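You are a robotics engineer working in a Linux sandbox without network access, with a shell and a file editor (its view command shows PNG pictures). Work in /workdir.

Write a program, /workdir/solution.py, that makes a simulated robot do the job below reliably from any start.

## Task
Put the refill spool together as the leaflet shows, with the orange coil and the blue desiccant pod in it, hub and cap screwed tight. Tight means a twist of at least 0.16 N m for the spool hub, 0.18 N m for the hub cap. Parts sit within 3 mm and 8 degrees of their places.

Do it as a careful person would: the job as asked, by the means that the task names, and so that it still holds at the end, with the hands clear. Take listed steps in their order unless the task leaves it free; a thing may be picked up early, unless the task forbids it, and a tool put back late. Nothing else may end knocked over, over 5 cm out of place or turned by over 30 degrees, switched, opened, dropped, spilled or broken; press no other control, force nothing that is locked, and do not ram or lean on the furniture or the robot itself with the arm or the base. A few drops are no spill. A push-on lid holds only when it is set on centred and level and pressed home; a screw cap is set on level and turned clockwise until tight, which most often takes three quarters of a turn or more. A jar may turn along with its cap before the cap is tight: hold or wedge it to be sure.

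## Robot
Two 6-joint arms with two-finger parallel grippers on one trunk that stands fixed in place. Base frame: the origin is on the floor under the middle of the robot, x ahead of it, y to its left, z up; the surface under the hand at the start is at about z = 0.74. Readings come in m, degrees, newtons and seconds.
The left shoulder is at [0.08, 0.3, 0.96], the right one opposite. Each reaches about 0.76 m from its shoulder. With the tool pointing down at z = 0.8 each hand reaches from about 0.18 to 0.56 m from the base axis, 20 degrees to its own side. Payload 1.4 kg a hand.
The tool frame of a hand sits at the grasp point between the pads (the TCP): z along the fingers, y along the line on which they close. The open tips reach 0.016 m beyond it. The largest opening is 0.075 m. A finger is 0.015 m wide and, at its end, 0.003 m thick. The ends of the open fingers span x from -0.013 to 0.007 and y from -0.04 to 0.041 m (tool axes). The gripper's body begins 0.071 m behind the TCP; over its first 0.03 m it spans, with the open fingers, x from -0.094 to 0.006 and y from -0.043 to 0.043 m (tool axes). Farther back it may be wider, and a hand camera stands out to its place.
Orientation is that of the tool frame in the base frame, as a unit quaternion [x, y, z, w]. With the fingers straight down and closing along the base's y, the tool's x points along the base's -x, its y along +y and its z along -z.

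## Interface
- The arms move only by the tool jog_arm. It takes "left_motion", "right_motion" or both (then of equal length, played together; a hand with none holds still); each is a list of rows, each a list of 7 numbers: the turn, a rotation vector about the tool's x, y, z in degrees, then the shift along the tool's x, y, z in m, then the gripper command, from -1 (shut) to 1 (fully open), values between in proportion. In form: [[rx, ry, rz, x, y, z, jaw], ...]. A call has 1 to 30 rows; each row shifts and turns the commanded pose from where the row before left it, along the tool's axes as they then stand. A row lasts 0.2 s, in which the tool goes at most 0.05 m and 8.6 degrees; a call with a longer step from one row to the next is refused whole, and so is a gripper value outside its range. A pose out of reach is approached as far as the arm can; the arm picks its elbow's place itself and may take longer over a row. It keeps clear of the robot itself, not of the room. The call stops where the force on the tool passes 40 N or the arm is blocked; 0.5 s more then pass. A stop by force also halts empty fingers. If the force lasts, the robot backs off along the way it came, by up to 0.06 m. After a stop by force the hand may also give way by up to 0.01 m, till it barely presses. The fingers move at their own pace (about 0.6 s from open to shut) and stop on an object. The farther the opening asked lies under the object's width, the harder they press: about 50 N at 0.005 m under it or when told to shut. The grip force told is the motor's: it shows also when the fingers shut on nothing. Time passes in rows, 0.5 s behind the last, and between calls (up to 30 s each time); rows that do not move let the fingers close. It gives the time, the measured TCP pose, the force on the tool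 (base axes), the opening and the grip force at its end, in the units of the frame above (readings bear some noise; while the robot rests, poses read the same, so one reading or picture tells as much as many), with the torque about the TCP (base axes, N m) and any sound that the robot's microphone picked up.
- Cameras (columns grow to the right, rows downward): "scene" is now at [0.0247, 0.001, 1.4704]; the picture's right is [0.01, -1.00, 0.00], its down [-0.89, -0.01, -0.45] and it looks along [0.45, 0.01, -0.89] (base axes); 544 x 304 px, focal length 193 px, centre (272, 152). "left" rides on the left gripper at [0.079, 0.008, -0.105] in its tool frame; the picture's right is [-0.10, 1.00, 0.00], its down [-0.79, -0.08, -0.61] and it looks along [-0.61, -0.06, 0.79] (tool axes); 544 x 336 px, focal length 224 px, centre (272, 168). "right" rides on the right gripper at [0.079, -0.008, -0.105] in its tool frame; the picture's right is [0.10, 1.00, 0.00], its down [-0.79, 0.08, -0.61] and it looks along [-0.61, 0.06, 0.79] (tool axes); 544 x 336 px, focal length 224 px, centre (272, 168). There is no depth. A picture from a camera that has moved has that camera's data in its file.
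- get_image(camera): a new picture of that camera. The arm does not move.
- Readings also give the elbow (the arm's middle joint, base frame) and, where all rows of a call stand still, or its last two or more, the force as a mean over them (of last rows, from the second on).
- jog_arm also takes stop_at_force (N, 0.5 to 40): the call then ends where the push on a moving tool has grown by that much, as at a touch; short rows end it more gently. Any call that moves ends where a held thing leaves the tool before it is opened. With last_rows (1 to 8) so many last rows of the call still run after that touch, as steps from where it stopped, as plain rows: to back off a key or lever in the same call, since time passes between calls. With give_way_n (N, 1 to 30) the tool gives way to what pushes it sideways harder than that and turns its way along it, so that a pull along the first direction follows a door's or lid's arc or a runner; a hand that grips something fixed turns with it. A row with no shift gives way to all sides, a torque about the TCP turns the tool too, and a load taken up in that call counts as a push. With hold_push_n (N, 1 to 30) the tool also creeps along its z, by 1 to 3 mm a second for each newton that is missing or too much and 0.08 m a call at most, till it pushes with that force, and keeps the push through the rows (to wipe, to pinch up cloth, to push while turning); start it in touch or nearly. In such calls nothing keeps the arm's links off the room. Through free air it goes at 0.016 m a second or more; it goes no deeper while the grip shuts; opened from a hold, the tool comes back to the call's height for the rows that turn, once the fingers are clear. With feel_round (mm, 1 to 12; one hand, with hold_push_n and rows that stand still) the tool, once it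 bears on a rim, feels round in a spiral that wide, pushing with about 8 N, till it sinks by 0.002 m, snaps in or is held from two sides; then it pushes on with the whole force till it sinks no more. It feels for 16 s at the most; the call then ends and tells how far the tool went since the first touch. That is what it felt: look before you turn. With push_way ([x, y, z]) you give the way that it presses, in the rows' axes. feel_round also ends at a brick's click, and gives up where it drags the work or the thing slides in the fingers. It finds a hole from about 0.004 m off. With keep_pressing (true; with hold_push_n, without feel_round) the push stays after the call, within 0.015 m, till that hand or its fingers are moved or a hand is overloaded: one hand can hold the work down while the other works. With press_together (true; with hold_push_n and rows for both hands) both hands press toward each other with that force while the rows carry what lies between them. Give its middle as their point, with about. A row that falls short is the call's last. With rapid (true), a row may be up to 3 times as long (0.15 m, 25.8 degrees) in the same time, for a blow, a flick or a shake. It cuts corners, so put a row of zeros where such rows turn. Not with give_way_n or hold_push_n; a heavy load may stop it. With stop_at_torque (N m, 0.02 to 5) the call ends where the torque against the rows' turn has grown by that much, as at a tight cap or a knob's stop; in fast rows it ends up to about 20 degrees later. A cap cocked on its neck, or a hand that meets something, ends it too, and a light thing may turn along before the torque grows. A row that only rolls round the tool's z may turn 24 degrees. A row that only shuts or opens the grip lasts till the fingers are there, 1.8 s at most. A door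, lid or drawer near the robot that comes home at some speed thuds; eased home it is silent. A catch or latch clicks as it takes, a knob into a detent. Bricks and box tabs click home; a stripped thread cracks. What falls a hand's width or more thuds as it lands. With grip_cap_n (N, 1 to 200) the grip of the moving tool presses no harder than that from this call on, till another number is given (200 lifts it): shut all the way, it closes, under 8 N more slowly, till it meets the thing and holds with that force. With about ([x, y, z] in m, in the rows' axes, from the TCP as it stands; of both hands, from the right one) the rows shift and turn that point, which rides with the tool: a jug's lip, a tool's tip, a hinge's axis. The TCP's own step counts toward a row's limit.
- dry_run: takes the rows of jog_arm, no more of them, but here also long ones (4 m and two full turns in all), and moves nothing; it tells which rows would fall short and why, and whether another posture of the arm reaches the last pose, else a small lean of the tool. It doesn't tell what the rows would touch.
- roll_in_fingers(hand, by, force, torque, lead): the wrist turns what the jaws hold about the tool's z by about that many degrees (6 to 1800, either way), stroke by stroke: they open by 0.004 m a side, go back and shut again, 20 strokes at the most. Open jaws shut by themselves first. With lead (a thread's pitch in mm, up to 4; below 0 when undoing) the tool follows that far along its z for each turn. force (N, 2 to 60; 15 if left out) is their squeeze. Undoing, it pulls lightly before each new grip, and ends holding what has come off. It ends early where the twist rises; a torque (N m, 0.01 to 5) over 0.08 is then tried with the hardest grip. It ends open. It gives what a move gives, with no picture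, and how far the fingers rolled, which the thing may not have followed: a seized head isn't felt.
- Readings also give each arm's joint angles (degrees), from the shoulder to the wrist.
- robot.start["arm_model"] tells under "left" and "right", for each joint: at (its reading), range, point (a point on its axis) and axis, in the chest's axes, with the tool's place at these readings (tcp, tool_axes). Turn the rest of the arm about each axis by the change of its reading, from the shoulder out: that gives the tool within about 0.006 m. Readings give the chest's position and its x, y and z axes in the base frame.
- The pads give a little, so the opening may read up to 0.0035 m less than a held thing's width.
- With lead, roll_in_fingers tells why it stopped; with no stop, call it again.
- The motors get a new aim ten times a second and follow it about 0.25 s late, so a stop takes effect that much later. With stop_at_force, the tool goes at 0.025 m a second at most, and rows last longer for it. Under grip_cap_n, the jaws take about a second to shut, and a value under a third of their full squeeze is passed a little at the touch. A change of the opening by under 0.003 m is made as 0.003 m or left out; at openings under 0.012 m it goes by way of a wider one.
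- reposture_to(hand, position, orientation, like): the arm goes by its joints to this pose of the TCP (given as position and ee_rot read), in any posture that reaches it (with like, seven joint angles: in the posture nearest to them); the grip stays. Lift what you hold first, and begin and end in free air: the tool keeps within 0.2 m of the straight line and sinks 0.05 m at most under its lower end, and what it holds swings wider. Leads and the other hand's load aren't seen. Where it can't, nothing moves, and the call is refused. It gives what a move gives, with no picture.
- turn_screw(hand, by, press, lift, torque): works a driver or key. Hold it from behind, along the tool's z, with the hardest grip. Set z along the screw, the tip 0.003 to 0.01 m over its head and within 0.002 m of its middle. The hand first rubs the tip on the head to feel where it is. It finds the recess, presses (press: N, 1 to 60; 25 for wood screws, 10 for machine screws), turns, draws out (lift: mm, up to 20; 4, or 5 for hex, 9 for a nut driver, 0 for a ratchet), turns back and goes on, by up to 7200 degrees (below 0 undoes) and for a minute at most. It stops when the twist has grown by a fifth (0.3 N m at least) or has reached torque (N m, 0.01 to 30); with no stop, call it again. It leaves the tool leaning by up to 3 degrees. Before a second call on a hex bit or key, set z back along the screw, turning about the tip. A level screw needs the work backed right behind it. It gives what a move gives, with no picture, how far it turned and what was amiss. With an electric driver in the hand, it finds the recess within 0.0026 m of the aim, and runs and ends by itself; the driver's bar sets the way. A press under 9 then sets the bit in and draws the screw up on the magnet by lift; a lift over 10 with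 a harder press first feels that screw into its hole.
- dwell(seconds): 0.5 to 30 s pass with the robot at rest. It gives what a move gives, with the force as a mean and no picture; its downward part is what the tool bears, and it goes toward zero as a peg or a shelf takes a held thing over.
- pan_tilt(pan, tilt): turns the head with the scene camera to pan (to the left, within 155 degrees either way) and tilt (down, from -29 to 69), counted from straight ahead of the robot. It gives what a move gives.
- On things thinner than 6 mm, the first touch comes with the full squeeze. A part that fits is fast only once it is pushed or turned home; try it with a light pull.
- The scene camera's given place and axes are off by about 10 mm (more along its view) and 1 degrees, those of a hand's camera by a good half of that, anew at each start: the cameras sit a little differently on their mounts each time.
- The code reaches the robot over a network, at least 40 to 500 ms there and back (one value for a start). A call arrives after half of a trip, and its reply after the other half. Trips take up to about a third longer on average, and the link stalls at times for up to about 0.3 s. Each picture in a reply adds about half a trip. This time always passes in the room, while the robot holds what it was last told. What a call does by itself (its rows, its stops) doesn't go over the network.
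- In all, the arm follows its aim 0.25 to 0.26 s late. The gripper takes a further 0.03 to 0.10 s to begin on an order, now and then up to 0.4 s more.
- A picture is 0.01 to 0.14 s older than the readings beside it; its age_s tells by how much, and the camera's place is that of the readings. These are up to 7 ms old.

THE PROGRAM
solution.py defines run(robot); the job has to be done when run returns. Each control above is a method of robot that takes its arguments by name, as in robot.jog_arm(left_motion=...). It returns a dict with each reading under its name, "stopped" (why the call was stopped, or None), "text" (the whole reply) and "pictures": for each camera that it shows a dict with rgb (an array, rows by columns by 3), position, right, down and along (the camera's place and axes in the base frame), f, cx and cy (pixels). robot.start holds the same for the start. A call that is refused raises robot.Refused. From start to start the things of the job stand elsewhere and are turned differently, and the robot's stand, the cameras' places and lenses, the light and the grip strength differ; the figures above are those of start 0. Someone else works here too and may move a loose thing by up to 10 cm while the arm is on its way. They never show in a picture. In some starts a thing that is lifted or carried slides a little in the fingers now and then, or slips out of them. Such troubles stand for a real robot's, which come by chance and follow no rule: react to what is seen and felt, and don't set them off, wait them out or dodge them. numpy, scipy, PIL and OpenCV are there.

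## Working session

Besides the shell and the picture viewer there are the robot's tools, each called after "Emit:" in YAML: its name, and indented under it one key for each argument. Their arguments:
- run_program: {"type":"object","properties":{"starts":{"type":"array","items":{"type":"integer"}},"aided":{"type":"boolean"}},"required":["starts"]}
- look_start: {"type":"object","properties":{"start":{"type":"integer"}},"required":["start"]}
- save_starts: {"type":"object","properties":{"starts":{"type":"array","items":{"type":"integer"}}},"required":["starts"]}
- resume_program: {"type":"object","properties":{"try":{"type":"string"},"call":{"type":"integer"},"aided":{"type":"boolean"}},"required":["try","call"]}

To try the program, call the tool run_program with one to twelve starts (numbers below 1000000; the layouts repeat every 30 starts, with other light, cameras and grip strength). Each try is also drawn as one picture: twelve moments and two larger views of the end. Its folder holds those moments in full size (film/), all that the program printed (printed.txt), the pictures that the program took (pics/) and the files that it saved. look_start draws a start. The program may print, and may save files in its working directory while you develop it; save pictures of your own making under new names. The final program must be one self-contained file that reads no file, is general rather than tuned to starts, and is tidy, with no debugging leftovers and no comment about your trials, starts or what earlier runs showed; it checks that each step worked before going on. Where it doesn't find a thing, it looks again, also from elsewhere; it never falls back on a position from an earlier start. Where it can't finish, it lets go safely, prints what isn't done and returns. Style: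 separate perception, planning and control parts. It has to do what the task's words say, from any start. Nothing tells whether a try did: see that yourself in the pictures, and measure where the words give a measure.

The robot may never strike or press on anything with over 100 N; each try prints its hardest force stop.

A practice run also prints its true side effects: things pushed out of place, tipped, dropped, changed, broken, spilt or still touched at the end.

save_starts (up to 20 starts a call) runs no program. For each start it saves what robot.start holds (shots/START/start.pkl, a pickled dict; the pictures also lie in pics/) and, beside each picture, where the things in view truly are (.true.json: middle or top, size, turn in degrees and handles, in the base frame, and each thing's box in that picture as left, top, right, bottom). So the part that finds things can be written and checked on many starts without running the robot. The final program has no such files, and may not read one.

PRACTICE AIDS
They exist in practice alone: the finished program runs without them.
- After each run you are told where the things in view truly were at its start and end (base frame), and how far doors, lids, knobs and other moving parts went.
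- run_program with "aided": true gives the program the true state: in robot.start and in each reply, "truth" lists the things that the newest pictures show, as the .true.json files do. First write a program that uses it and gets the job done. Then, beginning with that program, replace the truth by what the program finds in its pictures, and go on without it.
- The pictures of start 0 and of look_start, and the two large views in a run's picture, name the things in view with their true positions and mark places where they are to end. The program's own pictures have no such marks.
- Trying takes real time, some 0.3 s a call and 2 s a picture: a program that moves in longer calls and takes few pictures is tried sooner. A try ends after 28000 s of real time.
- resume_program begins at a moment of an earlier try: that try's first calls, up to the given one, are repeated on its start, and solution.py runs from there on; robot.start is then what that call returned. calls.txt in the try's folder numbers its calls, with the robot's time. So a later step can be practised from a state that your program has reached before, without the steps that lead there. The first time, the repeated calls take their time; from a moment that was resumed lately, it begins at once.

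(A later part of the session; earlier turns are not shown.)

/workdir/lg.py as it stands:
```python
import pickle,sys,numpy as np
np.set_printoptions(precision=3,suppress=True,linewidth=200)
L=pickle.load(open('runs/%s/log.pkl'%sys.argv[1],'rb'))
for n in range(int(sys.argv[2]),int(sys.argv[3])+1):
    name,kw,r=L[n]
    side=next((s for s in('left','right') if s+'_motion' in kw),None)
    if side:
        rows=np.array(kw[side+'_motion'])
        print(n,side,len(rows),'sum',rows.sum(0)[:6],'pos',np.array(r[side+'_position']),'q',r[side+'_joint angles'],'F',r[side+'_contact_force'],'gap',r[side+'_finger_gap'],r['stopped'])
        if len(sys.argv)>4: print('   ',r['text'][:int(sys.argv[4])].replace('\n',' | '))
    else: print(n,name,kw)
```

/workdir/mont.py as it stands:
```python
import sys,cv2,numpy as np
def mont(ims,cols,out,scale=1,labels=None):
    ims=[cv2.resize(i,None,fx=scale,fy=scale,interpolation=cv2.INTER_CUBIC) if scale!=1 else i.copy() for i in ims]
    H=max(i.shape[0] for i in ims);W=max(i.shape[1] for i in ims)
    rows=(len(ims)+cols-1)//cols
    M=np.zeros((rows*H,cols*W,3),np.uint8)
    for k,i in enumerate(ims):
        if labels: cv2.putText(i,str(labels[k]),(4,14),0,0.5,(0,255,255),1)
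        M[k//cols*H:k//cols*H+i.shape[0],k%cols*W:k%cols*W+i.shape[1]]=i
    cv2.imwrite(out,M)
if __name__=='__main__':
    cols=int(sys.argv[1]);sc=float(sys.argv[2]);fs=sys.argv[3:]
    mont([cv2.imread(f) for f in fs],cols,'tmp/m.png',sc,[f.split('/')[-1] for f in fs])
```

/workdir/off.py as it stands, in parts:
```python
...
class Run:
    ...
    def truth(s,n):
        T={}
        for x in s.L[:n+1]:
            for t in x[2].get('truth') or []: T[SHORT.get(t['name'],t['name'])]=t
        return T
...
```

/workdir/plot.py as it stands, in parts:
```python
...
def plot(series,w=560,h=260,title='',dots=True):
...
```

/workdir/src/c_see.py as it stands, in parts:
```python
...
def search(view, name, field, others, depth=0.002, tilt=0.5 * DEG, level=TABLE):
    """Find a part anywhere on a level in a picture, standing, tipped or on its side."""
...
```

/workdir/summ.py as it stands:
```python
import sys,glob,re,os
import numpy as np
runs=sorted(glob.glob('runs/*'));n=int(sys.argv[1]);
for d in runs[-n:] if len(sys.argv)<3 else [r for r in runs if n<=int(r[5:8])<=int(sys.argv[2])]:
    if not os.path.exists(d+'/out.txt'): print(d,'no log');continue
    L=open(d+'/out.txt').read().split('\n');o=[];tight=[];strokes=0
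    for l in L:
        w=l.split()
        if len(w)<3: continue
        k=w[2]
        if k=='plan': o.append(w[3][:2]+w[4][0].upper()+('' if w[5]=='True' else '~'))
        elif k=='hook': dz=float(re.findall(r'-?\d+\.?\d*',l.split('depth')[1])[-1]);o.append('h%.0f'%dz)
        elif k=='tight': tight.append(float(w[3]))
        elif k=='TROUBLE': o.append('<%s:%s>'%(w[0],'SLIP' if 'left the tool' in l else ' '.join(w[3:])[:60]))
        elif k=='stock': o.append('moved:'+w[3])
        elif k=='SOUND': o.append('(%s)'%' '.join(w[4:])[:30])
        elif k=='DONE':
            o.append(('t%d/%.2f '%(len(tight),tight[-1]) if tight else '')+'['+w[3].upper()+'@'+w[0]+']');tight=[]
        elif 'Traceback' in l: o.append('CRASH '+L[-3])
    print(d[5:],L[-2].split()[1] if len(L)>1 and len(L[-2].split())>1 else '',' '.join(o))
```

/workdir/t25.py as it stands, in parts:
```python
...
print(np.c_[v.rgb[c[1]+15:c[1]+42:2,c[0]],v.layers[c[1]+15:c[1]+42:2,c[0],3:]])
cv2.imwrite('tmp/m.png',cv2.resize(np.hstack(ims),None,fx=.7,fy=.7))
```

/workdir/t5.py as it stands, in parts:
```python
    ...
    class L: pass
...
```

```bash
cd /workdir && python3 summ.py 12 | cut -c1-330; awk '/DONE flange/{f=1} f' runs/041_start37/out.txt | grep -v "sight base\|sight coil\|sight hub" | cut -c1-170 | head -90
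```

```text
041_start19 922s baR [BASE@85] coL [COIL@126] huR~ huR~ huR h14 t7/0.47 [HUB@308] poR h13 [POD@344] flR h15 [FLANGE@382] caR h7 t3/0.38 [CAP@519]
041_start30 996s [BASE@61] coL <78:SLIP> coL [COIL@115] huR~ huL h11 t3/0.39 [HUB@289] poL poL h14 [POD@322] flR h11 [FLANGE@367] caR~ caL h8 t3/0.40 [CAP@526]
041_start32 817s [BASE@61] coL [COIL@86] huL~ huL h11 t3/0.46 [HUB@244] poR poR h12 [POD@278] flR h11 [FLANGE@314] caL h8 t5/0.39 [CAP@451]
041_start33 1073s baR [BASE@79] coL [COIL@107] huL~ huL h11 t4/0.37 [HUB@267] poL poL <287:SLIP> poL h11 [POD@327] flR h2 h12 [FLANGE@391] caR~ caL h8 t3/0.35 [CAP@550]
041_start34 898s baR baR [BASE@87] coL [COIL@118] huR~ huR h12 t1/0.43 [HUB@280] poR poR h12 [POD@314] flR <329:SLIP> flR h11 [FLANGE@373] caR h7 t4/0.32 [CAP@513]
041_start36 991s [BASE@62] coL <80:SLIP> coL [COIL@114] huL~ huR~ huL~ huL~ huL h11 t3/0.46 [HUB@293] poL h11 [POD@323] flR h12 [FLANGE@362] caR h7 t3/0.39 [CAP@488]
041_start37 1046s [BASE@61] coL [COIL@91] huL~ huR h9 t4/0.53 [HUB@247] poR poR h1 h1 h10 [POD@309] flR h10 [FLANGE@348] caR h-1 h6 t12/0.35 [CAP@467]
041_start39 1063s baL [BASE@88] coL <104:SLIP> coL coL [COIL@142] huL~ huL~ huL h12 t4/0.46 [HUB@329] poR poR h12 [POD@361] flR h10 [FLANGE@395] caL h7 t4/0.41 [CAP@528]
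041_start40 1240s [BASE@61] coL coL [COIL@88] huL~ huL~ huL h1 h1 h1 h1 <201:the hub does not go in> huL h1 h1 h1 h1 <289:the hub does not go in> huL h1 h1 h1 h10 t1/0.44 [HUB@474] poR h12 [POD@502] flR h11 [FLANGE@538] caR h7 t2/0.43 [CAP@665]
041_start41 1083s baL [BASE@82] coL [COIL@110] huL~ huL h10 t5/0.44 [HUB@284] poL poL poL h10 [POD@328] flR h12 [FLANGE@371] caR~ caL h8 t4/0.35 [CAP@532]
041_start42 887s baL [BASE@81] coL [COIL@104] huL~ huR h11 t5/0.40 [HUB@262] poL poL h11 [POD@292] flR h11 [FLANGE@332] caR h7 t4/0.31 [CAP@470]
041_start49 1038s baR <75:SLIP> baR [BASE@105] coL [COIL@132] huR~ huR~ huR h1 h1 h12 t2/0.40 [HUB@350] poR poL h12 [POD@385] flR h13 [FLANGE@417] caR h7 t2/0.41 [CAP@550]
348 794s DONE flange base [513. -66. 748.] y35.0 t0 coil [513. -66. 761.] y-71.0 t0 hub [513. -66. 775.] y117.0 t0 pod [513. -66. 782.] y-177.0 t0 flange [513. -66. 784.]
351 802s plan cap right True 0.258 [ 40.  35.  23. -78.   1.   1.] [ 27.  51. -19. -52.   2.   4.]
354 809s sight cap s0.99 n82 [ 1.7  1.7 -1.6  0.1  0.1] at [369.2 -46.  748.9] err [ 3. -0. -1.] tilt 0
356 814s sight cap s0.98 n83 [ 0.3 -1.4  1.4  0.1 -0.1] at [369.5 -47.4 750.3] err [ 4. -1.  0.] tilt 0
362 826s grip cap [-0.13 -1.58 -1.05] 0.049 55.3
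364 828s hold cap  s0.91 n52 [ 0.3  1.3  0.3 -0.  -1.3] at [370.3 -46.6 779.9] err [ 3. -1. -0.] tilt 0
367 835s hold cap  s0.67 n38 [-1.6 -0.   0.8  0.4  1. ] at [517.  -71.  839.1] err [ 3. -3.  1.] tilt 1
367 835s sight flange s0.97 n114 [-0.1  1.   1.3  0.  -0.1] at [516.3 -68.9 785.3] err [ 3. -3.  1.] tilt 0
379 868s hook cap 1 [-0.15 -0.5  -0.41] [-2.69 -1.21 -4.36] depth [-4.61 -2.34 -0.88]
383 874s hold cap  s0.74 n42 [-0.5 -0.1  0.4 -0.4  0.3] at [513.9 -69.5 830.1] err [ 3. -2.  1.] tilt 1
383 874s sight flange s0.96 n110 [-0.   0.9  1.7  0.  -0.2] at [516.3 -68.  785.7] err [ 2. -2.  2.] tilt 0
395 907s hook cap -1 [-0.26  0.23 -1.23] [-0.92  0.07 -1.47] depth [ 0.12 -1.75  6.26]
396 909s in cap 56.3948
400 916s run -20 0.0962 53.5817 cap [514. -64. 805.] y80.0 t0 base [514. -64. 748.] y34.0 t0
401 918s run -45 0.1318 53.3731 cap [514. -64. 805.] y55.0 t0 base [514. -64. 748.] y34.0 t0
402 921s run -72 0.1104 53.2685 cap [514. -64. 805.] y30.0 t0 base [515. -64. 748.] y34.0 t0
403 924s run -82 0.0935 53.3736 cap [514. -64. 805.] y20.0 t0 base [514. -64. 748.] y34.0 t0
410 938s sight flange s0.93 n76 [-0.3  0.7  1.6  0.1 -0. ] at [517.2 -67.9 785.6] err [ 3. -4.  2.] tilt 0
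410 938s sight cap s0.96 n82 [-0.4  0.3  3.   0.1 -0. ] at [517.1 -68.3 806.2] err [ 3. -4.  1.] tilt 0
416 950s grip cap [-2.16 -0.7  -5.75] 0.049 54.9
420 957s run 59 0.0775 50.1187 cap [517. -64. 805.] y-5.0 t0 base [517. -64. 748.] y34.0 t0
421 959s run 34 0.0796 49.414 cap [517. -64. 804.] y-30.0 t0 base [517. -64. 748.] y34.0 t0
422 962s run 9 0.0477 49.6105 cap [517. -64. 804.] y-55.0 t0 base [517. -64. 748.] y34.0 t0
423 965s run -15 0.0763 49.1853 cap [517. -64. 804.] y-79.0 t0 base [517. -64. 748.] y34.0 t0
424 968s run -40 0.0958 49.177 cap [517. -64. 804.] y-104.0 t0 base [517. -64. 748.] y34.0 t0
425 970s run -65 0.1266 48.9725 cap [517. -64. 804.] y-129.0 t0 base [517. -64. 748.] y34.0 t0
426 973s run -86 0.161 48.5027 cap [516. -65. 804.] y-149.0 t0 base [516. -64. 749.] y33.0 t0
433 986s sight flange s0.94 n77 [-1.4 -1.1  1.3  0.   0. ] at [518.5 -68.1 785.3] err [ 2. -3.  1.] tilt 0
433 986s sight cap s0.96 n82 [-1.7 -1.3  1.5  0.1 -0.1] at [518.1 -68.4 804.6] err [ 2. -3.  1.] tilt 0
439 998s grip cap [3.01 1.52 4.07] 0.049 54.6
443 1005s run 59 0.113 49.0325 cap [515. -65. 803.] y-174.0 t0 base [515. -65. 748.] y33.0 t0
444 1008s run 34 0.183 48.7136 cap [514. -66. 803.] y162.0 t0 base [514. -66. 748.] y31.0 t0
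450 1017s tight 0.0765 cap [514. -66. 803.] y158.0 t0 base [514. -66. 748.] y31.0 t0
451 1019s tight 0.1298 cap [514. -66. 803.] y155.0 t0 base [514. -66. 748.] y31.0 t0
452 1020s tight 0.1198 cap [514. -66. 803.] y151.0 t0 base [514. -66. 748.] y31.0 t0
453 1022s tight 0.1717 cap [514. -66. 803.] y147.0 t0 base [514. -66. 748.] y31.0 t0
454 1024s tight 0.1584 cap [514. -66. 803.] y143.0 t0 base [514. -66. 748.] y31.0 t0
455 1026s tight 0.2063 cap [514. -66. 803.] y139.0 t0 base [514. -66. 748.] y30.0 t0
456 1028s tight 0.222 cap [514. -66. 803.] y136.0 t0 base [514. -66. 748.] y30.0 t0
457 1029s tight 0.2391 cap [514. -66. 803.] y132.0 t0 base [514. -66. 748.] y30.0 t0
458 1031s tight 0.2235 cap [514. -66. 803.] y128.0 t0 base [514. -66. 748.] y30.0 t0
459 1033s tight 0.2805 cap [514. -66. 803.] y124.0 t0 base [514. -66. 748.] y29.0 t0
460 1034s tight 0.312 cap [514. -66. 803.] y120.0 t0 base [514. -66. 748.] y29.0 t0
461 1036s tight 0.3489 cap [514. -66. 803.] y116.0 t0 base [514. -66. 748.] y29.0 t0
467 1046s sight flange s0.99 n111 [-1.2 -1.1  1.6  0.1 -0.1] at [517.2 -69.3 785.6] err [ 3. -2.  2.] tilt 0
467 1046s sight cap SEAT s0.81 n67 [-0.6  0.   4.8  0.2 -1.8] at [516.6 -69.  805.3] err [ 3. -3.  2.] tilt 0
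467 1046s DUMP cap
467 1046s DONE cap base [514. -66. 748.] y28.0 t0 coil [513. -66. 761.] y-79.0 t0 hub [514. -66. 775.] y110.0 t0 pod [515. -66. 782.] y177.0 t0 flange [514. -67. 784.] y7
```

```bash
cd /workdir && cat > t27.py <<'E'
import glob,re,sys,numpy as np
import matplotlib;matplotlib.use('Agg');import matplotlib.pyplot as plt
fig,ax=plt.subplots(4,1,figsize=(15,13))
for f in sorted(sum((glob.glob('runs/%s/out.txt'%p) for p in sys.argv[1:]),[])):
    S={'hub':[],'cap':[]};idle=.08
    for l in open(f):
        w=l.split()
        if len(w)>3 and w[2] in('run','tight'):
            m=re.search(r'(hub|cap) \[(.*?)\] y(\S+) t(\S+) base \[(.*?)\] y(\S+)',l)
            if m: S[m[1]].append((float(m[3])-float(m[6]),float(w[4]) if w[2]=='run' else float(w[3])+idle,float(m[2].split()[2]),w[2]=='tight',float(w[5]) if w[2]=='run' else np.nan))
    for i,k in enumerate(S):
        if not S[k]: continue
        a=np.array(S[k]);ang=-np.degrees(np.unwrap(np.radians(a[:,0])));ang+=25-ang[0]
        odd=ang[-1]<640 or a[:,3].sum()>8
        ax[i].plot(ang,a[:,1],'.-',lw=2 if odd else .5,ms=3,label=f[5:-8] if odd else None);ax[2+i].plot(ang,a[:,4],'.-',lw=2 if odd else .5,ms=3)
for a in ax: a.grid()
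ax[0].legend();ax[1].legend();plt.tight_layout();plt.savefig('tmp/m.png',dpi=90)
E
python3 t27.py '039*' '04*'; cat runs/041_start37/printed.txt; ls runs/041_start37 | grep -v "^v"; python3 lg.py 041_start37 443 461 | cut -c1-220
```

```text
The spool is put together, with hub and cap screwed tight.
base.pkl
calls.txt
cap.pkl
coil.pkl
film
film.png
flange.pkl
hub.pkl
log.pkl
out.txt
pics
pod.pkl
printed.txt
solution.py
443 right 9 sum [ 5.807  0.807 24.37   0.003  0.006 -0.   ] pos [ 0.514 -0.068  0.806] q [26.7, 61.1, 0.0, 50.9, 60.4, 76.0, -59.3] F [4.5, 1.2, 13.7] gap 0.049 None
444 right 9 sum [ 6.432  0.871 24.163  0.003  0.003 -0.   ] pos [ 0.512 -0.067  0.805] q [26.9, 58.3, 0.0, 56.7, 52.7, 80.4, -34.5] F [3.5, 0.9, 14.1] gap 0.049 None
445 right 2 sum [-0.399  0.346 -1.075  0.002  0.001  0.002] pos [ 0.512 -0.067  0.805] q [26.9, 58.3, 0.0, 56.7, 52.7, 80.4, -34.5] F [-1.8, -1.4, 12.9] gap 0.049 None
446 right 2 sum [-1.931  3.054  0.571  0.016  0.007  0.017] pos [ 0.511 -0.067  0.804] q [26.9, 58.4, 0.0, 56.7, 52.7, 80.3, -34.5] F [2.2, 1.7, 17.9] gap 0.049 None
447 right 2 sum [-1.898  2.992  0.525  0.016  0.007  0.018] pos [ 0.509 -0.069  0.802] q [26.8, 58.5, 0.0, 57.1, 52.7, 80.3, -34.5] F [1.5, 1.1, 22.4] gap 0.049 None
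448 right 2 sum [-0.972  1.528  0.315  0.009  0.003  0.01 ] pos [ 0.509 -0.069  0.801] q [26.9, 58.5, 0.0, 57.2, 52.7, 80.4, -34.5] F [3.7, 1.8, 27.5] gap 0.049 None
449 right 2 sum [-0.003  0.042 -0.111 -0.     0.     0.001] pos [ 0.509 -0.069  0.801] q [26.9, 58.6, 0.0, 57.2, 52.7, 80.4, -34.5] F [1.2, 0.8, 26.8] gap 0.049 None
450 right 4 sum [ 0.95   0.107  3.883  0.001  0.001 -0.   ] pos [ 0.508 -0.069  0.801] q [26.9, 57.8, 0.0, 58.7, 51.2, 81.0, -31.4] F [2.6, 1.1, 26.6] gap 0.049 None
451 right 4 sum [ 0.932  0.08   3.887  0.001  0.    -0.   ] pos [ 0.508 -0.068  0.801] q [27.0, 58.0, 0.0, 58.3, 51.1, 81.8, -27.9] F [1.8, 0.6, 26.7] gap 0.049 None
452 right 4 sum [ 0.985  0.083  3.872  0.001  0.001 -0.   ] pos [ 0.508 -0.069  0.8  ] q [26.9, 57.5, 0.0, 59.4, 49.9, 82.7, -24.0] F [-3.2, -1.6, 26.6] gap 0.049 None
453 right 4 sum [ 0.994  0.07   3.869  0.001  0.    -0.   ] pos [ 0.508 -0.068  0.801] q [27.1, 57.4, 0.0, 59.5, 49.5, 83.8, -20.1] F [2.6, 0.8, 26.5] gap 0.049 None
454 right 4 sum [ 0.982  0.042  3.871  0.001  0.    -0.   ] pos [ 0.508 -0.068  0.801] q [27.1, 57.4, 0.0, 59.6, 49.2, 84.7, -16.4] F [2.1, 1.3, 26.7] gap 0.049 None
455 right 4 sum [ 1.023  0.035  3.859  0.001  0.    -0.   ] pos [ 0.507 -0.068  0.8  ] q [27.1, 56.6, 0.0, 61.2, 47.8, 85.6, -12.6] F [-1.4, -0.8, 26.7] gap 0.049 None
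456 right 4 sum [ 0.943  0.005  3.879  0.     0.    -0.   ] pos [ 0.507 -0.068  0.801] q [27.1, 57.3, 0.0, 59.8, 48.8, 86.7, -8.9] F [2.1, 0.8, 27.5] gap 0.049 None
457 right 4 sum [ 1.038 -0.003  3.854  0.     0.    -0.   ] pos [ 0.506 -0.068  0.8  ] q [27.2, 56.5, 0.0, 61.4, 47.4, 87.8, -5.1] F [-2.1, -0.6, 26.3] gap 0.049 None
458 right 4 sum [ 0.953 -0.023  3.876  0.     0.    -0.   ] pos [ 0.507 -0.068  0.8  ] q [27.2, 57.1, 0.0, 60.2, 48.3, 88.8, -1.3] F [-0.7, -0.5, 26.6] gap 0.049 None
459 right 4 sum [ 1.043 -0.043  3.852  0.     0.    -0.   ] pos [ 0.506 -0.068  0.799] q [27.3, 56.8, 0.0, 61.1, 47.7, 89.9, 2.4] F [-2.7, -0.8, 26.5] gap 0.049 None
460 right 4 sum [ 0.974 -0.053  3.87  -0.     0.    -0.   ] pos [ 0.507 -0.067  0.801] q [27.3, 57.0, 0.0, 60.5, 48.1, 90.9, 6.2] F [2.0, 1.9, 27.5] gap 0.049 None
461 right 4 sum [ 1.019 -0.08   3.859  0.     0.    -0.   ] pos [ 0.506 -0.067  0.8  ] q [27.4, 56.6, 0.0, 61.2, 47.7, 91.9, 10.0] F [-1.5, -0.8, 26.6] gap 0.049 NoneTraceback (most recent call last):
  File "/workdir/t27.py", line 2, in <module>
    import matplotlib;matplotlib.use('Agg');import matplotlib.pyplot as plt
    ^^^^^^^^^^^^^^^^^
ModuleNotFoundError: No module named 'matplotlib'
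```

View /workdir/tmp/m.png

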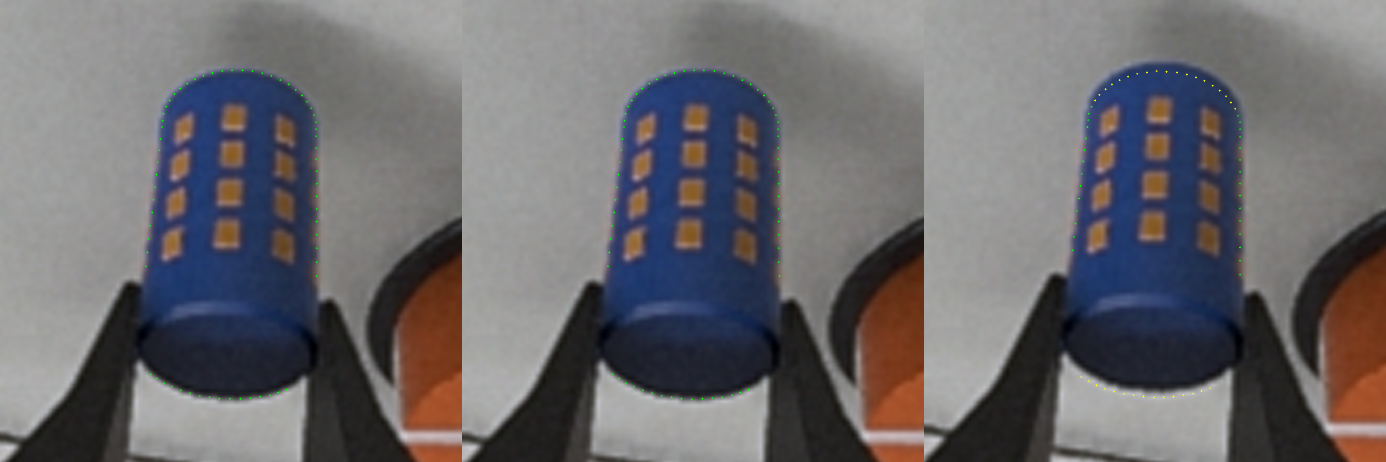

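```bash
cd /workdir && cat > t27.py <<'E'
import glob,re,sys,numpy as np,cv2
im=np.full((1000,1500,3),255,np.uint8);col=[(0,0,255),(255,0,0),(0,160,0),(200,0,200),(0,150,255),(150,150,0)];nc=0
for i in (0,1):
    for t in np.arange(0,.61,.1): y=int(480+500*i-t*750);cv2.line(im,(0,y),(1500,y),(220,220,220));cv2.putText(im,'%.1f'%t,(0,y),0,.4,0)
    for a in range(0,800,100): cv2.putText(im,str(a),(int(a*1.9)+30,495+500*i),0,.4,0)
for f in sorted(sum((glob.glob('runs/%s/out.txt'%p) for p in sys.argv[1:]),[])):
    S={'hub':[],'cap':[]};idle=.08
    for l in open(f):
        w=l.split()
        if len(w)>3 and w[2] in('run','tight'):
            m=re.search(r'(hub|cap) \[(.*?)\] y(\S+) t(\S+) base \[(.*?)\] y(\S+)',l)
            if m: S[m[1]].append((float(m[3])-float(m[6]),float(w[4]) if w[2]=='run' else float(w[3])+idle,float(m[2].split()[2]),w[2]=='tight',float(m[6])))
    for i,k in enumerate(S):
        if not S[k]: continue
        a=np.array(S[k]);ang=-np.degrees(np.unwrap(np.radians(a[:,0])));ang+=25-ang[0]
        odd=ang[-1]<640 or a[:,3].sum()>8
        c=col[nc%6] if odd else (120,120,120);nc+=odd
        P=np.c_[ang*1.9+30,480+500*i-a[:,1]*750].astype(np.int32);cv2.polylines(im,[P],False,c,2 if odd else 1,cv2.LINE_AA)
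        if odd: cv2.putText(im,f[5:-8],(60,20+500*i+15*nc),0,.5,c)
        print(f[5:-8],k,round(ang[-1]),a[-1,2],end=' | ')
cv2.imwrite('tmp/m.png',im)
E
python3 t27.py '039*' '04*'
```

```text
039_start17 hub 721 775.0 | 039_start17 cap 743 800.0 | 039_start19 hub 721 775.0 | 039_start19 cap 733 800.0 | 039_start20 hub 720 775.0 | 039_start20 cap 737 800.0 | 039_start21 hub 721 775.0 | 039_start21 cap 738 800.0 | 039_start22 hub 722 775.0 | 039_start22 cap 738 800.0 | 039_start23 hub 720 775.0 | 039_start23 cap 739 800.0 | 039_start28 hub 721 775.0 | 039_start28 cap 738 800.0 | 039_start6 hub 720 775.0 | 039_start6 cap 737 800.0 | 040_start24 hub 720 775.0 | 040_start24 cap 741 800.0 | 040_start26 hub 721 775.0 | 040_start26 cap 735 800.0 | 040_start27 hub 721 775.0 | 040_start27 cap 735 800.0 | 040_start29 hub 721 775.0 | 040_start29 cap 739 800.0 | 040_start31 hub 721 775.0 | 040_start31 cap 741 800.0 | 040_start35 hub 720 775.0 | 040_start35 cap 737 800.0 | 040_start37 hub 720 775.0 | 040_start38 hub 720 775.0 | 040_start38 cap 741 800.0 | 040_start43 hub 722 775.0 | 040_start43 cap 737 800.0 | 040_start44 hub 721 775.0 | 040_start44 cap 734 800.0 | 041_start19 hub 722 775.0 | 041_start19 cap 738 800.0 | 041_start30 hub 721 775.0 | 041_start30 cap 739 800.0 | 041_start32 hub 721 775.0 | 041_start32 cap 739 800.0 | 041_start33 hub 721 775.0 | 041_start33 cap 737 800.0 | 041_start34 hub 721 775.0 | 041_start34 cap 733 800.0 | 041_start36 hub 721 775.0 | 041_start36 cap 737 800.0 | 041_start37 hub 721 775.0 | 041_start37 cap 344 803.0 | 041_start39 hub 721 775.0 | 041_start39 cap 735 800.0 | 041_start40 hub 720 775.0 | 041_start40 cap 738 800.0 | 041_start41 hub 722 775.0 | 041_start41 cap 737 800.0 | 041_start42 hub 720 775.0 | 041_start42 cap 733 800.0 | 041_start49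 hub 721 775.0 | 041_start49 cap 735 800.0 | 
```

View /workdir/tmp/m.png

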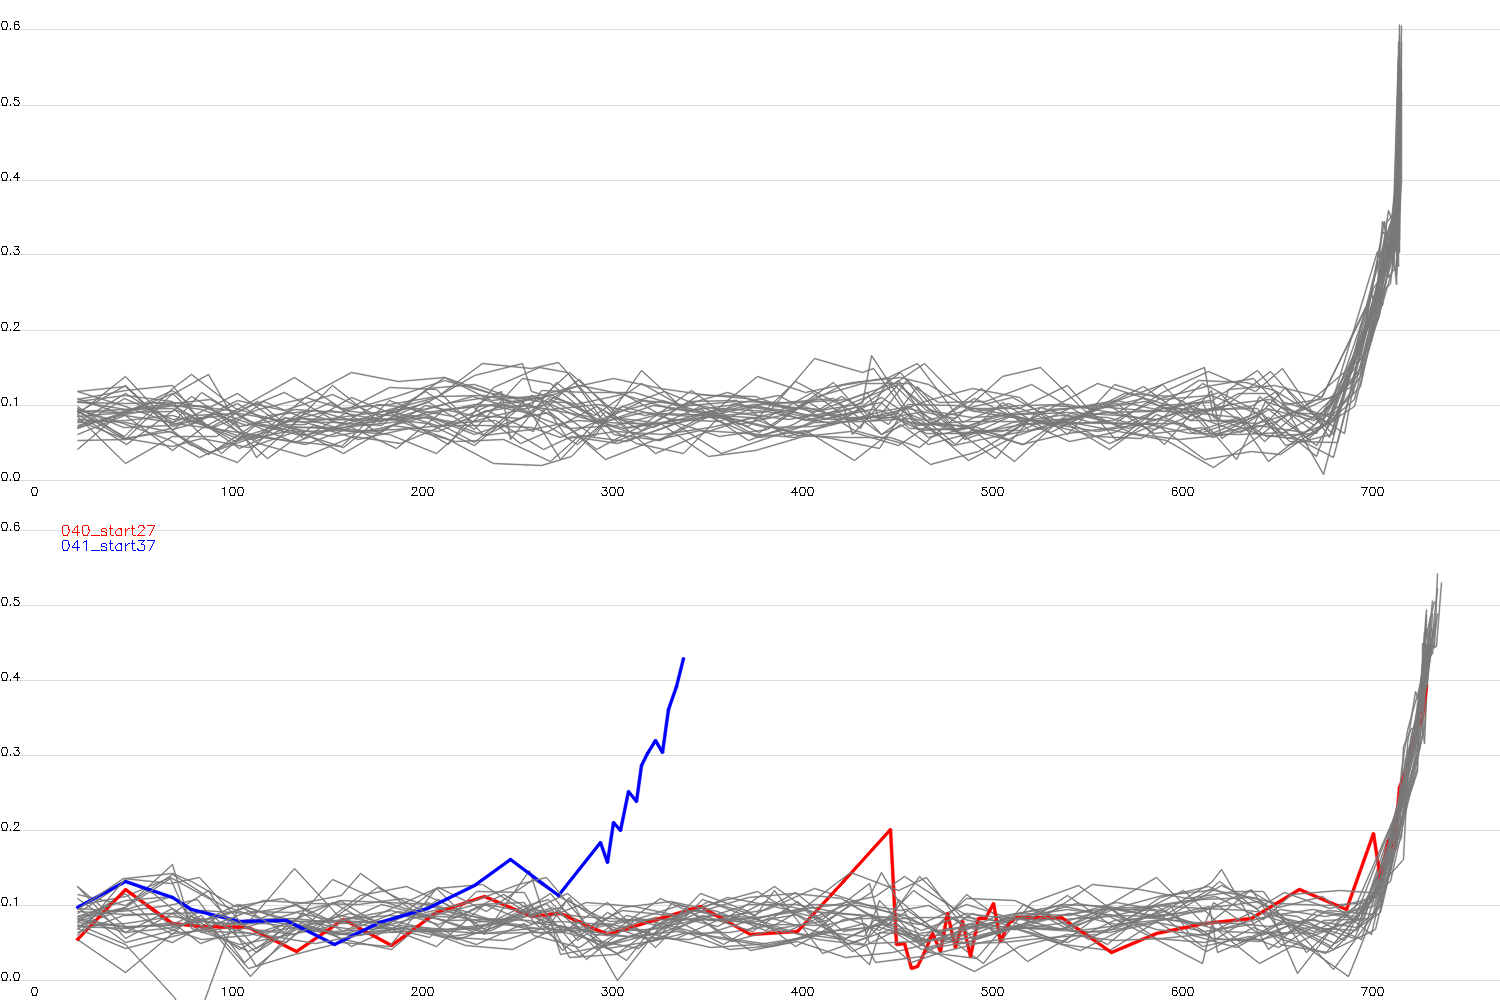

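```bash
cd /workdir && cat > t28.py <<'E'
from off import *
def f(d):
    R=Run(d);L=R.L
    n1=[int(l.split()[0]) for l in R.out if ' in cap' in l][-1]
    for n in range(n1-int(sys.argv[1]),n1+5):
        T=R.truth(n);r=L[n][2];s='right' if 'right_motion' in L[n][1] else 'left'
        if s+'_motion' in L[n][1]: print(n,len(L[n][1][s+'_motion']),((np.array(T['cap']['centre'])-T['base']['centre'])*1000).round(),'tilt',T['cap']['tilt'],'yaw',T['cap']['yaw'],'base tilt',T['base']['tilt'],'F',r[s+'_contact_force'],'T',r[s+'_wrist_torque'],[x for x in r['text'].split('\n') if 'sound' in x.lower() or 'hear' in x.lower()])
for d in sys.argv[2:]: print(d);f(d)
E
ulimit -v 3000000; python3 t28.py 22 041_start37; python3 t28.py 5 041_start19 041_start32 041_start42 040_start27
```

```text
041_start37
374 7 [-1.  9. 71.] tilt 15 yaw 103.0 base tilt 0 F [0.1, 0.2, 1.0] T [0.03, 0.01, 0.01] []
375 4 [-1.  9. 70.] tilt 15 yaw 103.0 base tilt 0 F [-2.2, -0.5, -0.1] T [0.01, 0.0, -0.05] []
376 4 [-1.  9. 70.] tilt 15 yaw 103.0 base tilt 0 F [0.1, 0.2, 0.0] T [0.02, -0.01, -0.01] []
377 12 [ 2.  6. 69.] tilt 15 yaw 104.0 base tilt 0 F [1.7, 2.2, 1.2] T [0.01, 0.06, -0.01] []
378 24 [ 5.  2. 65.] tilt 1 yaw 104.0 base tilt 0 F [2.3, 3.0, 2.2] T [-0.04, 0.09, -0.06] []
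379 11 [ 5.  2. 65.] tilt 1 yaw 104.0 base tilt 0 F [4.3, 3.1, 5.3] T [-0.05, 0.19, 0.02] []
380 10 [ 4.  1. 81.] tilt 1 yaw 104.0 base tilt 0 F [-0.1, -0.4, -0.7] T [0.0, 0.0, 0.03] []
382 8 [-2. -1. 81.] tilt 1 yaw 104.0 base tilt 0 F [-5.4, -2.7, -1.8] T [0.03, -0.07, 0.01] []
384 18 [ 7. -8. 77.] tilt 14 yaw 104.0 base tilt 0 F [-3.0, -1.3, -0.6] T [-0.06, -0.03, 0.0] []
385 4 [ 7. -8. 75.] tilt 14 yaw 104.0 base tilt 0 F [-3.4, -0.2, 0.5] T [-0.02, 0.0, -0.02] []
386 4 [ 7. -8. 73.] tilt 14 yaw 104.0 base tilt 0 F [-2.1, 0.1, 0.5] T [-0.01, -0.03, -0.03] []
387 4 [ 7. -7. 73.] tilt 15 yaw 104.0 base tilt 0 F [0.7, 0.7, 0.0] T [-0.01, 0.07, -0.02] []
388 4 [ 5. -7. 70.] tilt 15 yaw 104.0 base tilt 0 F [-6.1, -1.9, -1.7] T [0.01, -0.06, -0.01] []
389 4 [ 6. -7. 71.] tilt 15 yaw 104.0 base tilt 0 F [-1.7, -0.1, -0.1] T [-0.06, 0.0, -0.03] []
390 4 [ 6. -6. 71.] tilt 15 yaw 104.0 base tilt 0 F [-2.1, -0.5, -0.6] T [-0.04, -0.02, -0.02] []
391 8 [ 6. -7. 66.] tilt 15 yaw 104.0 base tilt 0 F [2.9, 0.5, 0.5] T [0.0, 0.05, -0.01] []
392 4 [ 6. -7. 66.] tilt 15 yaw 104.0 base tilt 0 F [-0.6, -0.1, 0.2] T [0.04, 0.02, 0.02] []
393 12 [ 7. -4. 65.] tilt 14 yaw 103.0 base tilt 0 F [2.3, 0.8, 0.6] T [-0.05, -0.06, 0.06] []
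394 24 [ 0.  0. 57.] tilt 0 yaw 104.0 base tilt 0 F [0.7, -0.3, 2.5] T [0.06, 0.08, 0.08] []
395 8 [ 0.  0. 57.] tilt 0 yaw 104.0 base tilt 0 F [-0.2, -1.4, 2.1] T [0.04, 0.11, 0.04] []
396 6 [-1.  0. 57.] tilt 0 yaw 104.0 base tilt 0 F [0.2, -0.6, 3.4] T [0.07, 0.09, 0.03] []
397 2 [-1.  0. 57.] tilt 0 yaw 104.0 base tilt 0 F [1.8, 1.1, 6.0] T [0.05, 0.11, 0.02] []
398 2 [-1.  0. 57.] tilt 0 yaw 104.0 base tilt 0 F [-1.7, -1.1, 11.3] T [0.11, 0.04, 0.03] []
399 2 [ 0.  0. 57.] tilt 0 yaw 104.0 base tilt 0 F [-0.6, -1.1, 12.7] T [0.02, 0.04, 0.02] []
400 9 [ 0.  0. 57.] tilt 0 yaw 80.0 base tilt 0 F [3.4, 1.5, 13.9] T [-0.08, 0.03, 0.09] []
041_start19
406 4 [-3. 12. 67.] tilt 15 yaw -71.0 base tilt 0 F [1.1, 1.6, 0.4] T [0.01, -0.02, 0.01] []
407 4 [-3. 12. 67.] tilt 15 yaw -71.0 base tilt 0 F [2.0, 2.6, 0.7] T [0.0, 0.05, -0.03] []
408 13 [-1.  2. 63.] tilt 15 yaw -71.0 base tilt 0 F [1.9, 2.5, 0.1] T [0.0, -0.02, -0.05] []
409 24 [ 0.  0. 56.] tilt 0 yaw -71.0 base tilt 0 F [2.3, 1.4, 1.3] T [0.08, -0.09, -0.01] []
410 7 [ 0.  0. 57.] tilt 0 yaw -71.0 base tilt 0 F [0.8, 0.4, 3.3] T [0.14, -0.03, 0.03] []
411 6 [ 0.  0. 57.] tilt 0 yaw -71.0 base tilt 0 F [4.5, 2.1, 3.2] T [0.08, 0.0, -0.01] []
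412 2 [ 0.  0. 57.] tilt 0 yaw -71.0 base tilt 0 F [0.6, 0.0, 7.4] T [0.08, -0.05, 0.0] []
413 2 [ 0.  0. 57.] tilt 0 yaw -71.0 base tilt 0 F [2.8, 2.5, 13.8] T [0.09, 0.0, 0.01] []
414 2 [ 0.  0. 57.] tilt 0 yaw -71.0 base tilt 0 F [3.7, 2.4, 14.4] T [0.07, 0.01, 0.0] []
415 9 [ 0.  0. 57.] tilt 0 yaw -95.0 base tilt 0 F [-1.3, -1.1, 14.5] T [0.02, -0.14, 0.06] []
041_start32
335 4 [ 8.  6. 73.] tilt 15 yaw -48.0 base tilt 0 F [0.3, -0.5, -0.3] T [-0.01, -0.01, -0.04] []
336 8 [ 7.  7. 66.] tilt 15 yaw -48.0 base tilt 0 F [0.9, -0.4, -0.1] T [0.02, -0.03, -0.02] []
337 12 [ 2.  2. 66.] tilt 15 yaw -48.0 base tilt 0 F [3.0, -2.3, 0.7] T [0.03, 0.05, -0.01] []
338 24 [ 0.  0. 57.] tilt 0 yaw -47.0 base tilt 0 F [1.3, -1.2, 2.3] T [-0.16, 0.02, 0.02] []
339 7 [ 0.  0. 57.] tilt 0 yaw -47.0 base tilt 0 F [0.6, -0.5, 4.2] T [0.04, 0.07, 0.02] []
340 6 [ 0.  0. 57.] tilt 0 yaw -47.0 base tilt 0 F [-0.7, -0.5, 2.5] T [0.06, 0.05, 0.03] []
341 2 [ 0.  0. 57.] tilt 0 yaw -47.0 base tilt 0 F [1.7, 0.0, 5.9] T [-0.06, 0.01, 0.04] []
342 2 [ 0.  0. 57.] tilt 0 yaw -47.0 base tilt 0 F [1.9, -2.1, 11.6] T [-0.02, 0.04, 0.02] []
343 2 [ 0. -1. 57.] tilt 0 yaw -47.0 base tilt 0 F [1.4, -3.2, 13.6] T [0.07, 0.08, 0.02] []
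344 9 [ 0.  0. 57.] tilt 0 yaw -72.0 base tilt 0 F [2.8, -3.5, 13.9] T [0.1, 0.12, 0.11] []
041_start42
357 7 [-6.  6. 66.] tilt 15 yaw 46.0 base tilt 0 F [-1.4, -0.5, -0.7] T [-0.02, -0.04, -0.02] []
358 4 [-6.  7. 66.] tilt 15 yaw 46.0 base tilt 0 F [0.4, 1.9, -0.1] T [-0.03, 0.0, -0.03] []
359 12 [-2.  2. 65.] tilt 15 yaw 47.0 base tilt 0 F [-0.2, 0.4, 0.9] T [0.0, 0.04, 0.02] []
360 24 [ 0.  0. 57.] tilt 0 yaw 47.0 base tilt 0 F [0.1, 0.8, 1.5] T [-0.02, -0.04, -0.03] []
361 7 [ 0.  0. 57.] tilt 0 yaw 47.0 base tilt 0 F [0.9, 0.4, 3.2] T [-0.08, 0.03, 0.06] []
362 6 [ 0.  0. 57.] tilt 0 yaw 47.0 base tilt 0 F [-0.1, -0.7, 2.2] T [-0.08, 0.03, 0.03] []
363 2 [ 0.  0. 57.] tilt 0 yaw 47.0 base tilt 0 F [0.3, 0.6, 5.0] T [-0.04, 0.0, -0.04] []
364 2 [ 0.  0. 57.] tilt 0 yaw 47.0 base tilt 0 F [1.5, 1.1, 11.1] T [0.01, 0.0, -0.03] []
365 2 [ 0.  0. 57.] tilt 0 yaw 47.0 base tilt 0 F [0.7, 0.2, 11.7] T [0.0, -0.09, -0.04] []
366 9 [ 0.  0. 57.] tilt 0 yaw 23.0 base tilt 0 F [1.7, 1.4, 12.7] T [-0.19, -0.05, 0.0] []
040_start27
360 7 [ 6.  8. 68.] tilt 15 yaw 40.0 base tilt 0 F [1.6, -0.7, -0.2] T [-0.03, -0.03, 0.0] []
361 4 [ 5.  9. 67.] tilt 15 yaw 40.0 base tilt 0 F [-0.7, 0.5, -0.6] T [-0.02, -0.01, 0.0] []
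362 12 [ 1.  2. 65.] tilt 14 yaw 40.0 base tilt 0 F [4.8, -2.7, -0.3] T [0.04, 0.05, 0.02] []
363 24 [ 0.  0. 57.] tilt 0 yaw 40.0 base tilt 0 F [3.5, -2.2, -0.4] T [-0.15, 0.03, -0.03] []
364 7 [ 0.  0. 57.] tilt 0 yaw 40.0 base tilt 0 F [2.5, -1.6, 3.2] T [-0.02, -0.03, 0.01] []
365 6 [ 0.  0. 57.] tilt 0 yaw 40.0 base tilt 0 F [1.7, -1.5, 2.1] T [-0.05, -0.01, 0.04] []
366 2 [ 0.  0. 57.] tilt 0 yaw 40.0 base tilt 0 F [2.6, -1.9, 6.5] T [-0.06, 0.0, 0.01] []
367 2 [ 0.  0. 57.] tilt 0 yaw 40.0 base tilt 0 F [0.0, 0.0, 12.8] T [-0.11, -0.07, 0.01] []
368 2 [ 0.  0. 57.] tilt 0 yaw 40.0 base tilt 0 F [0.5, 0.0, 12.9] T [-0.08, -0.03, 0.01] []
369 9 [ 0. -1. 57.] tilt 0 yaw 16.0 base tilt 0 F [0.1, 0.4, 14.2] T [-0.09, -0.1, 0.02] []
```

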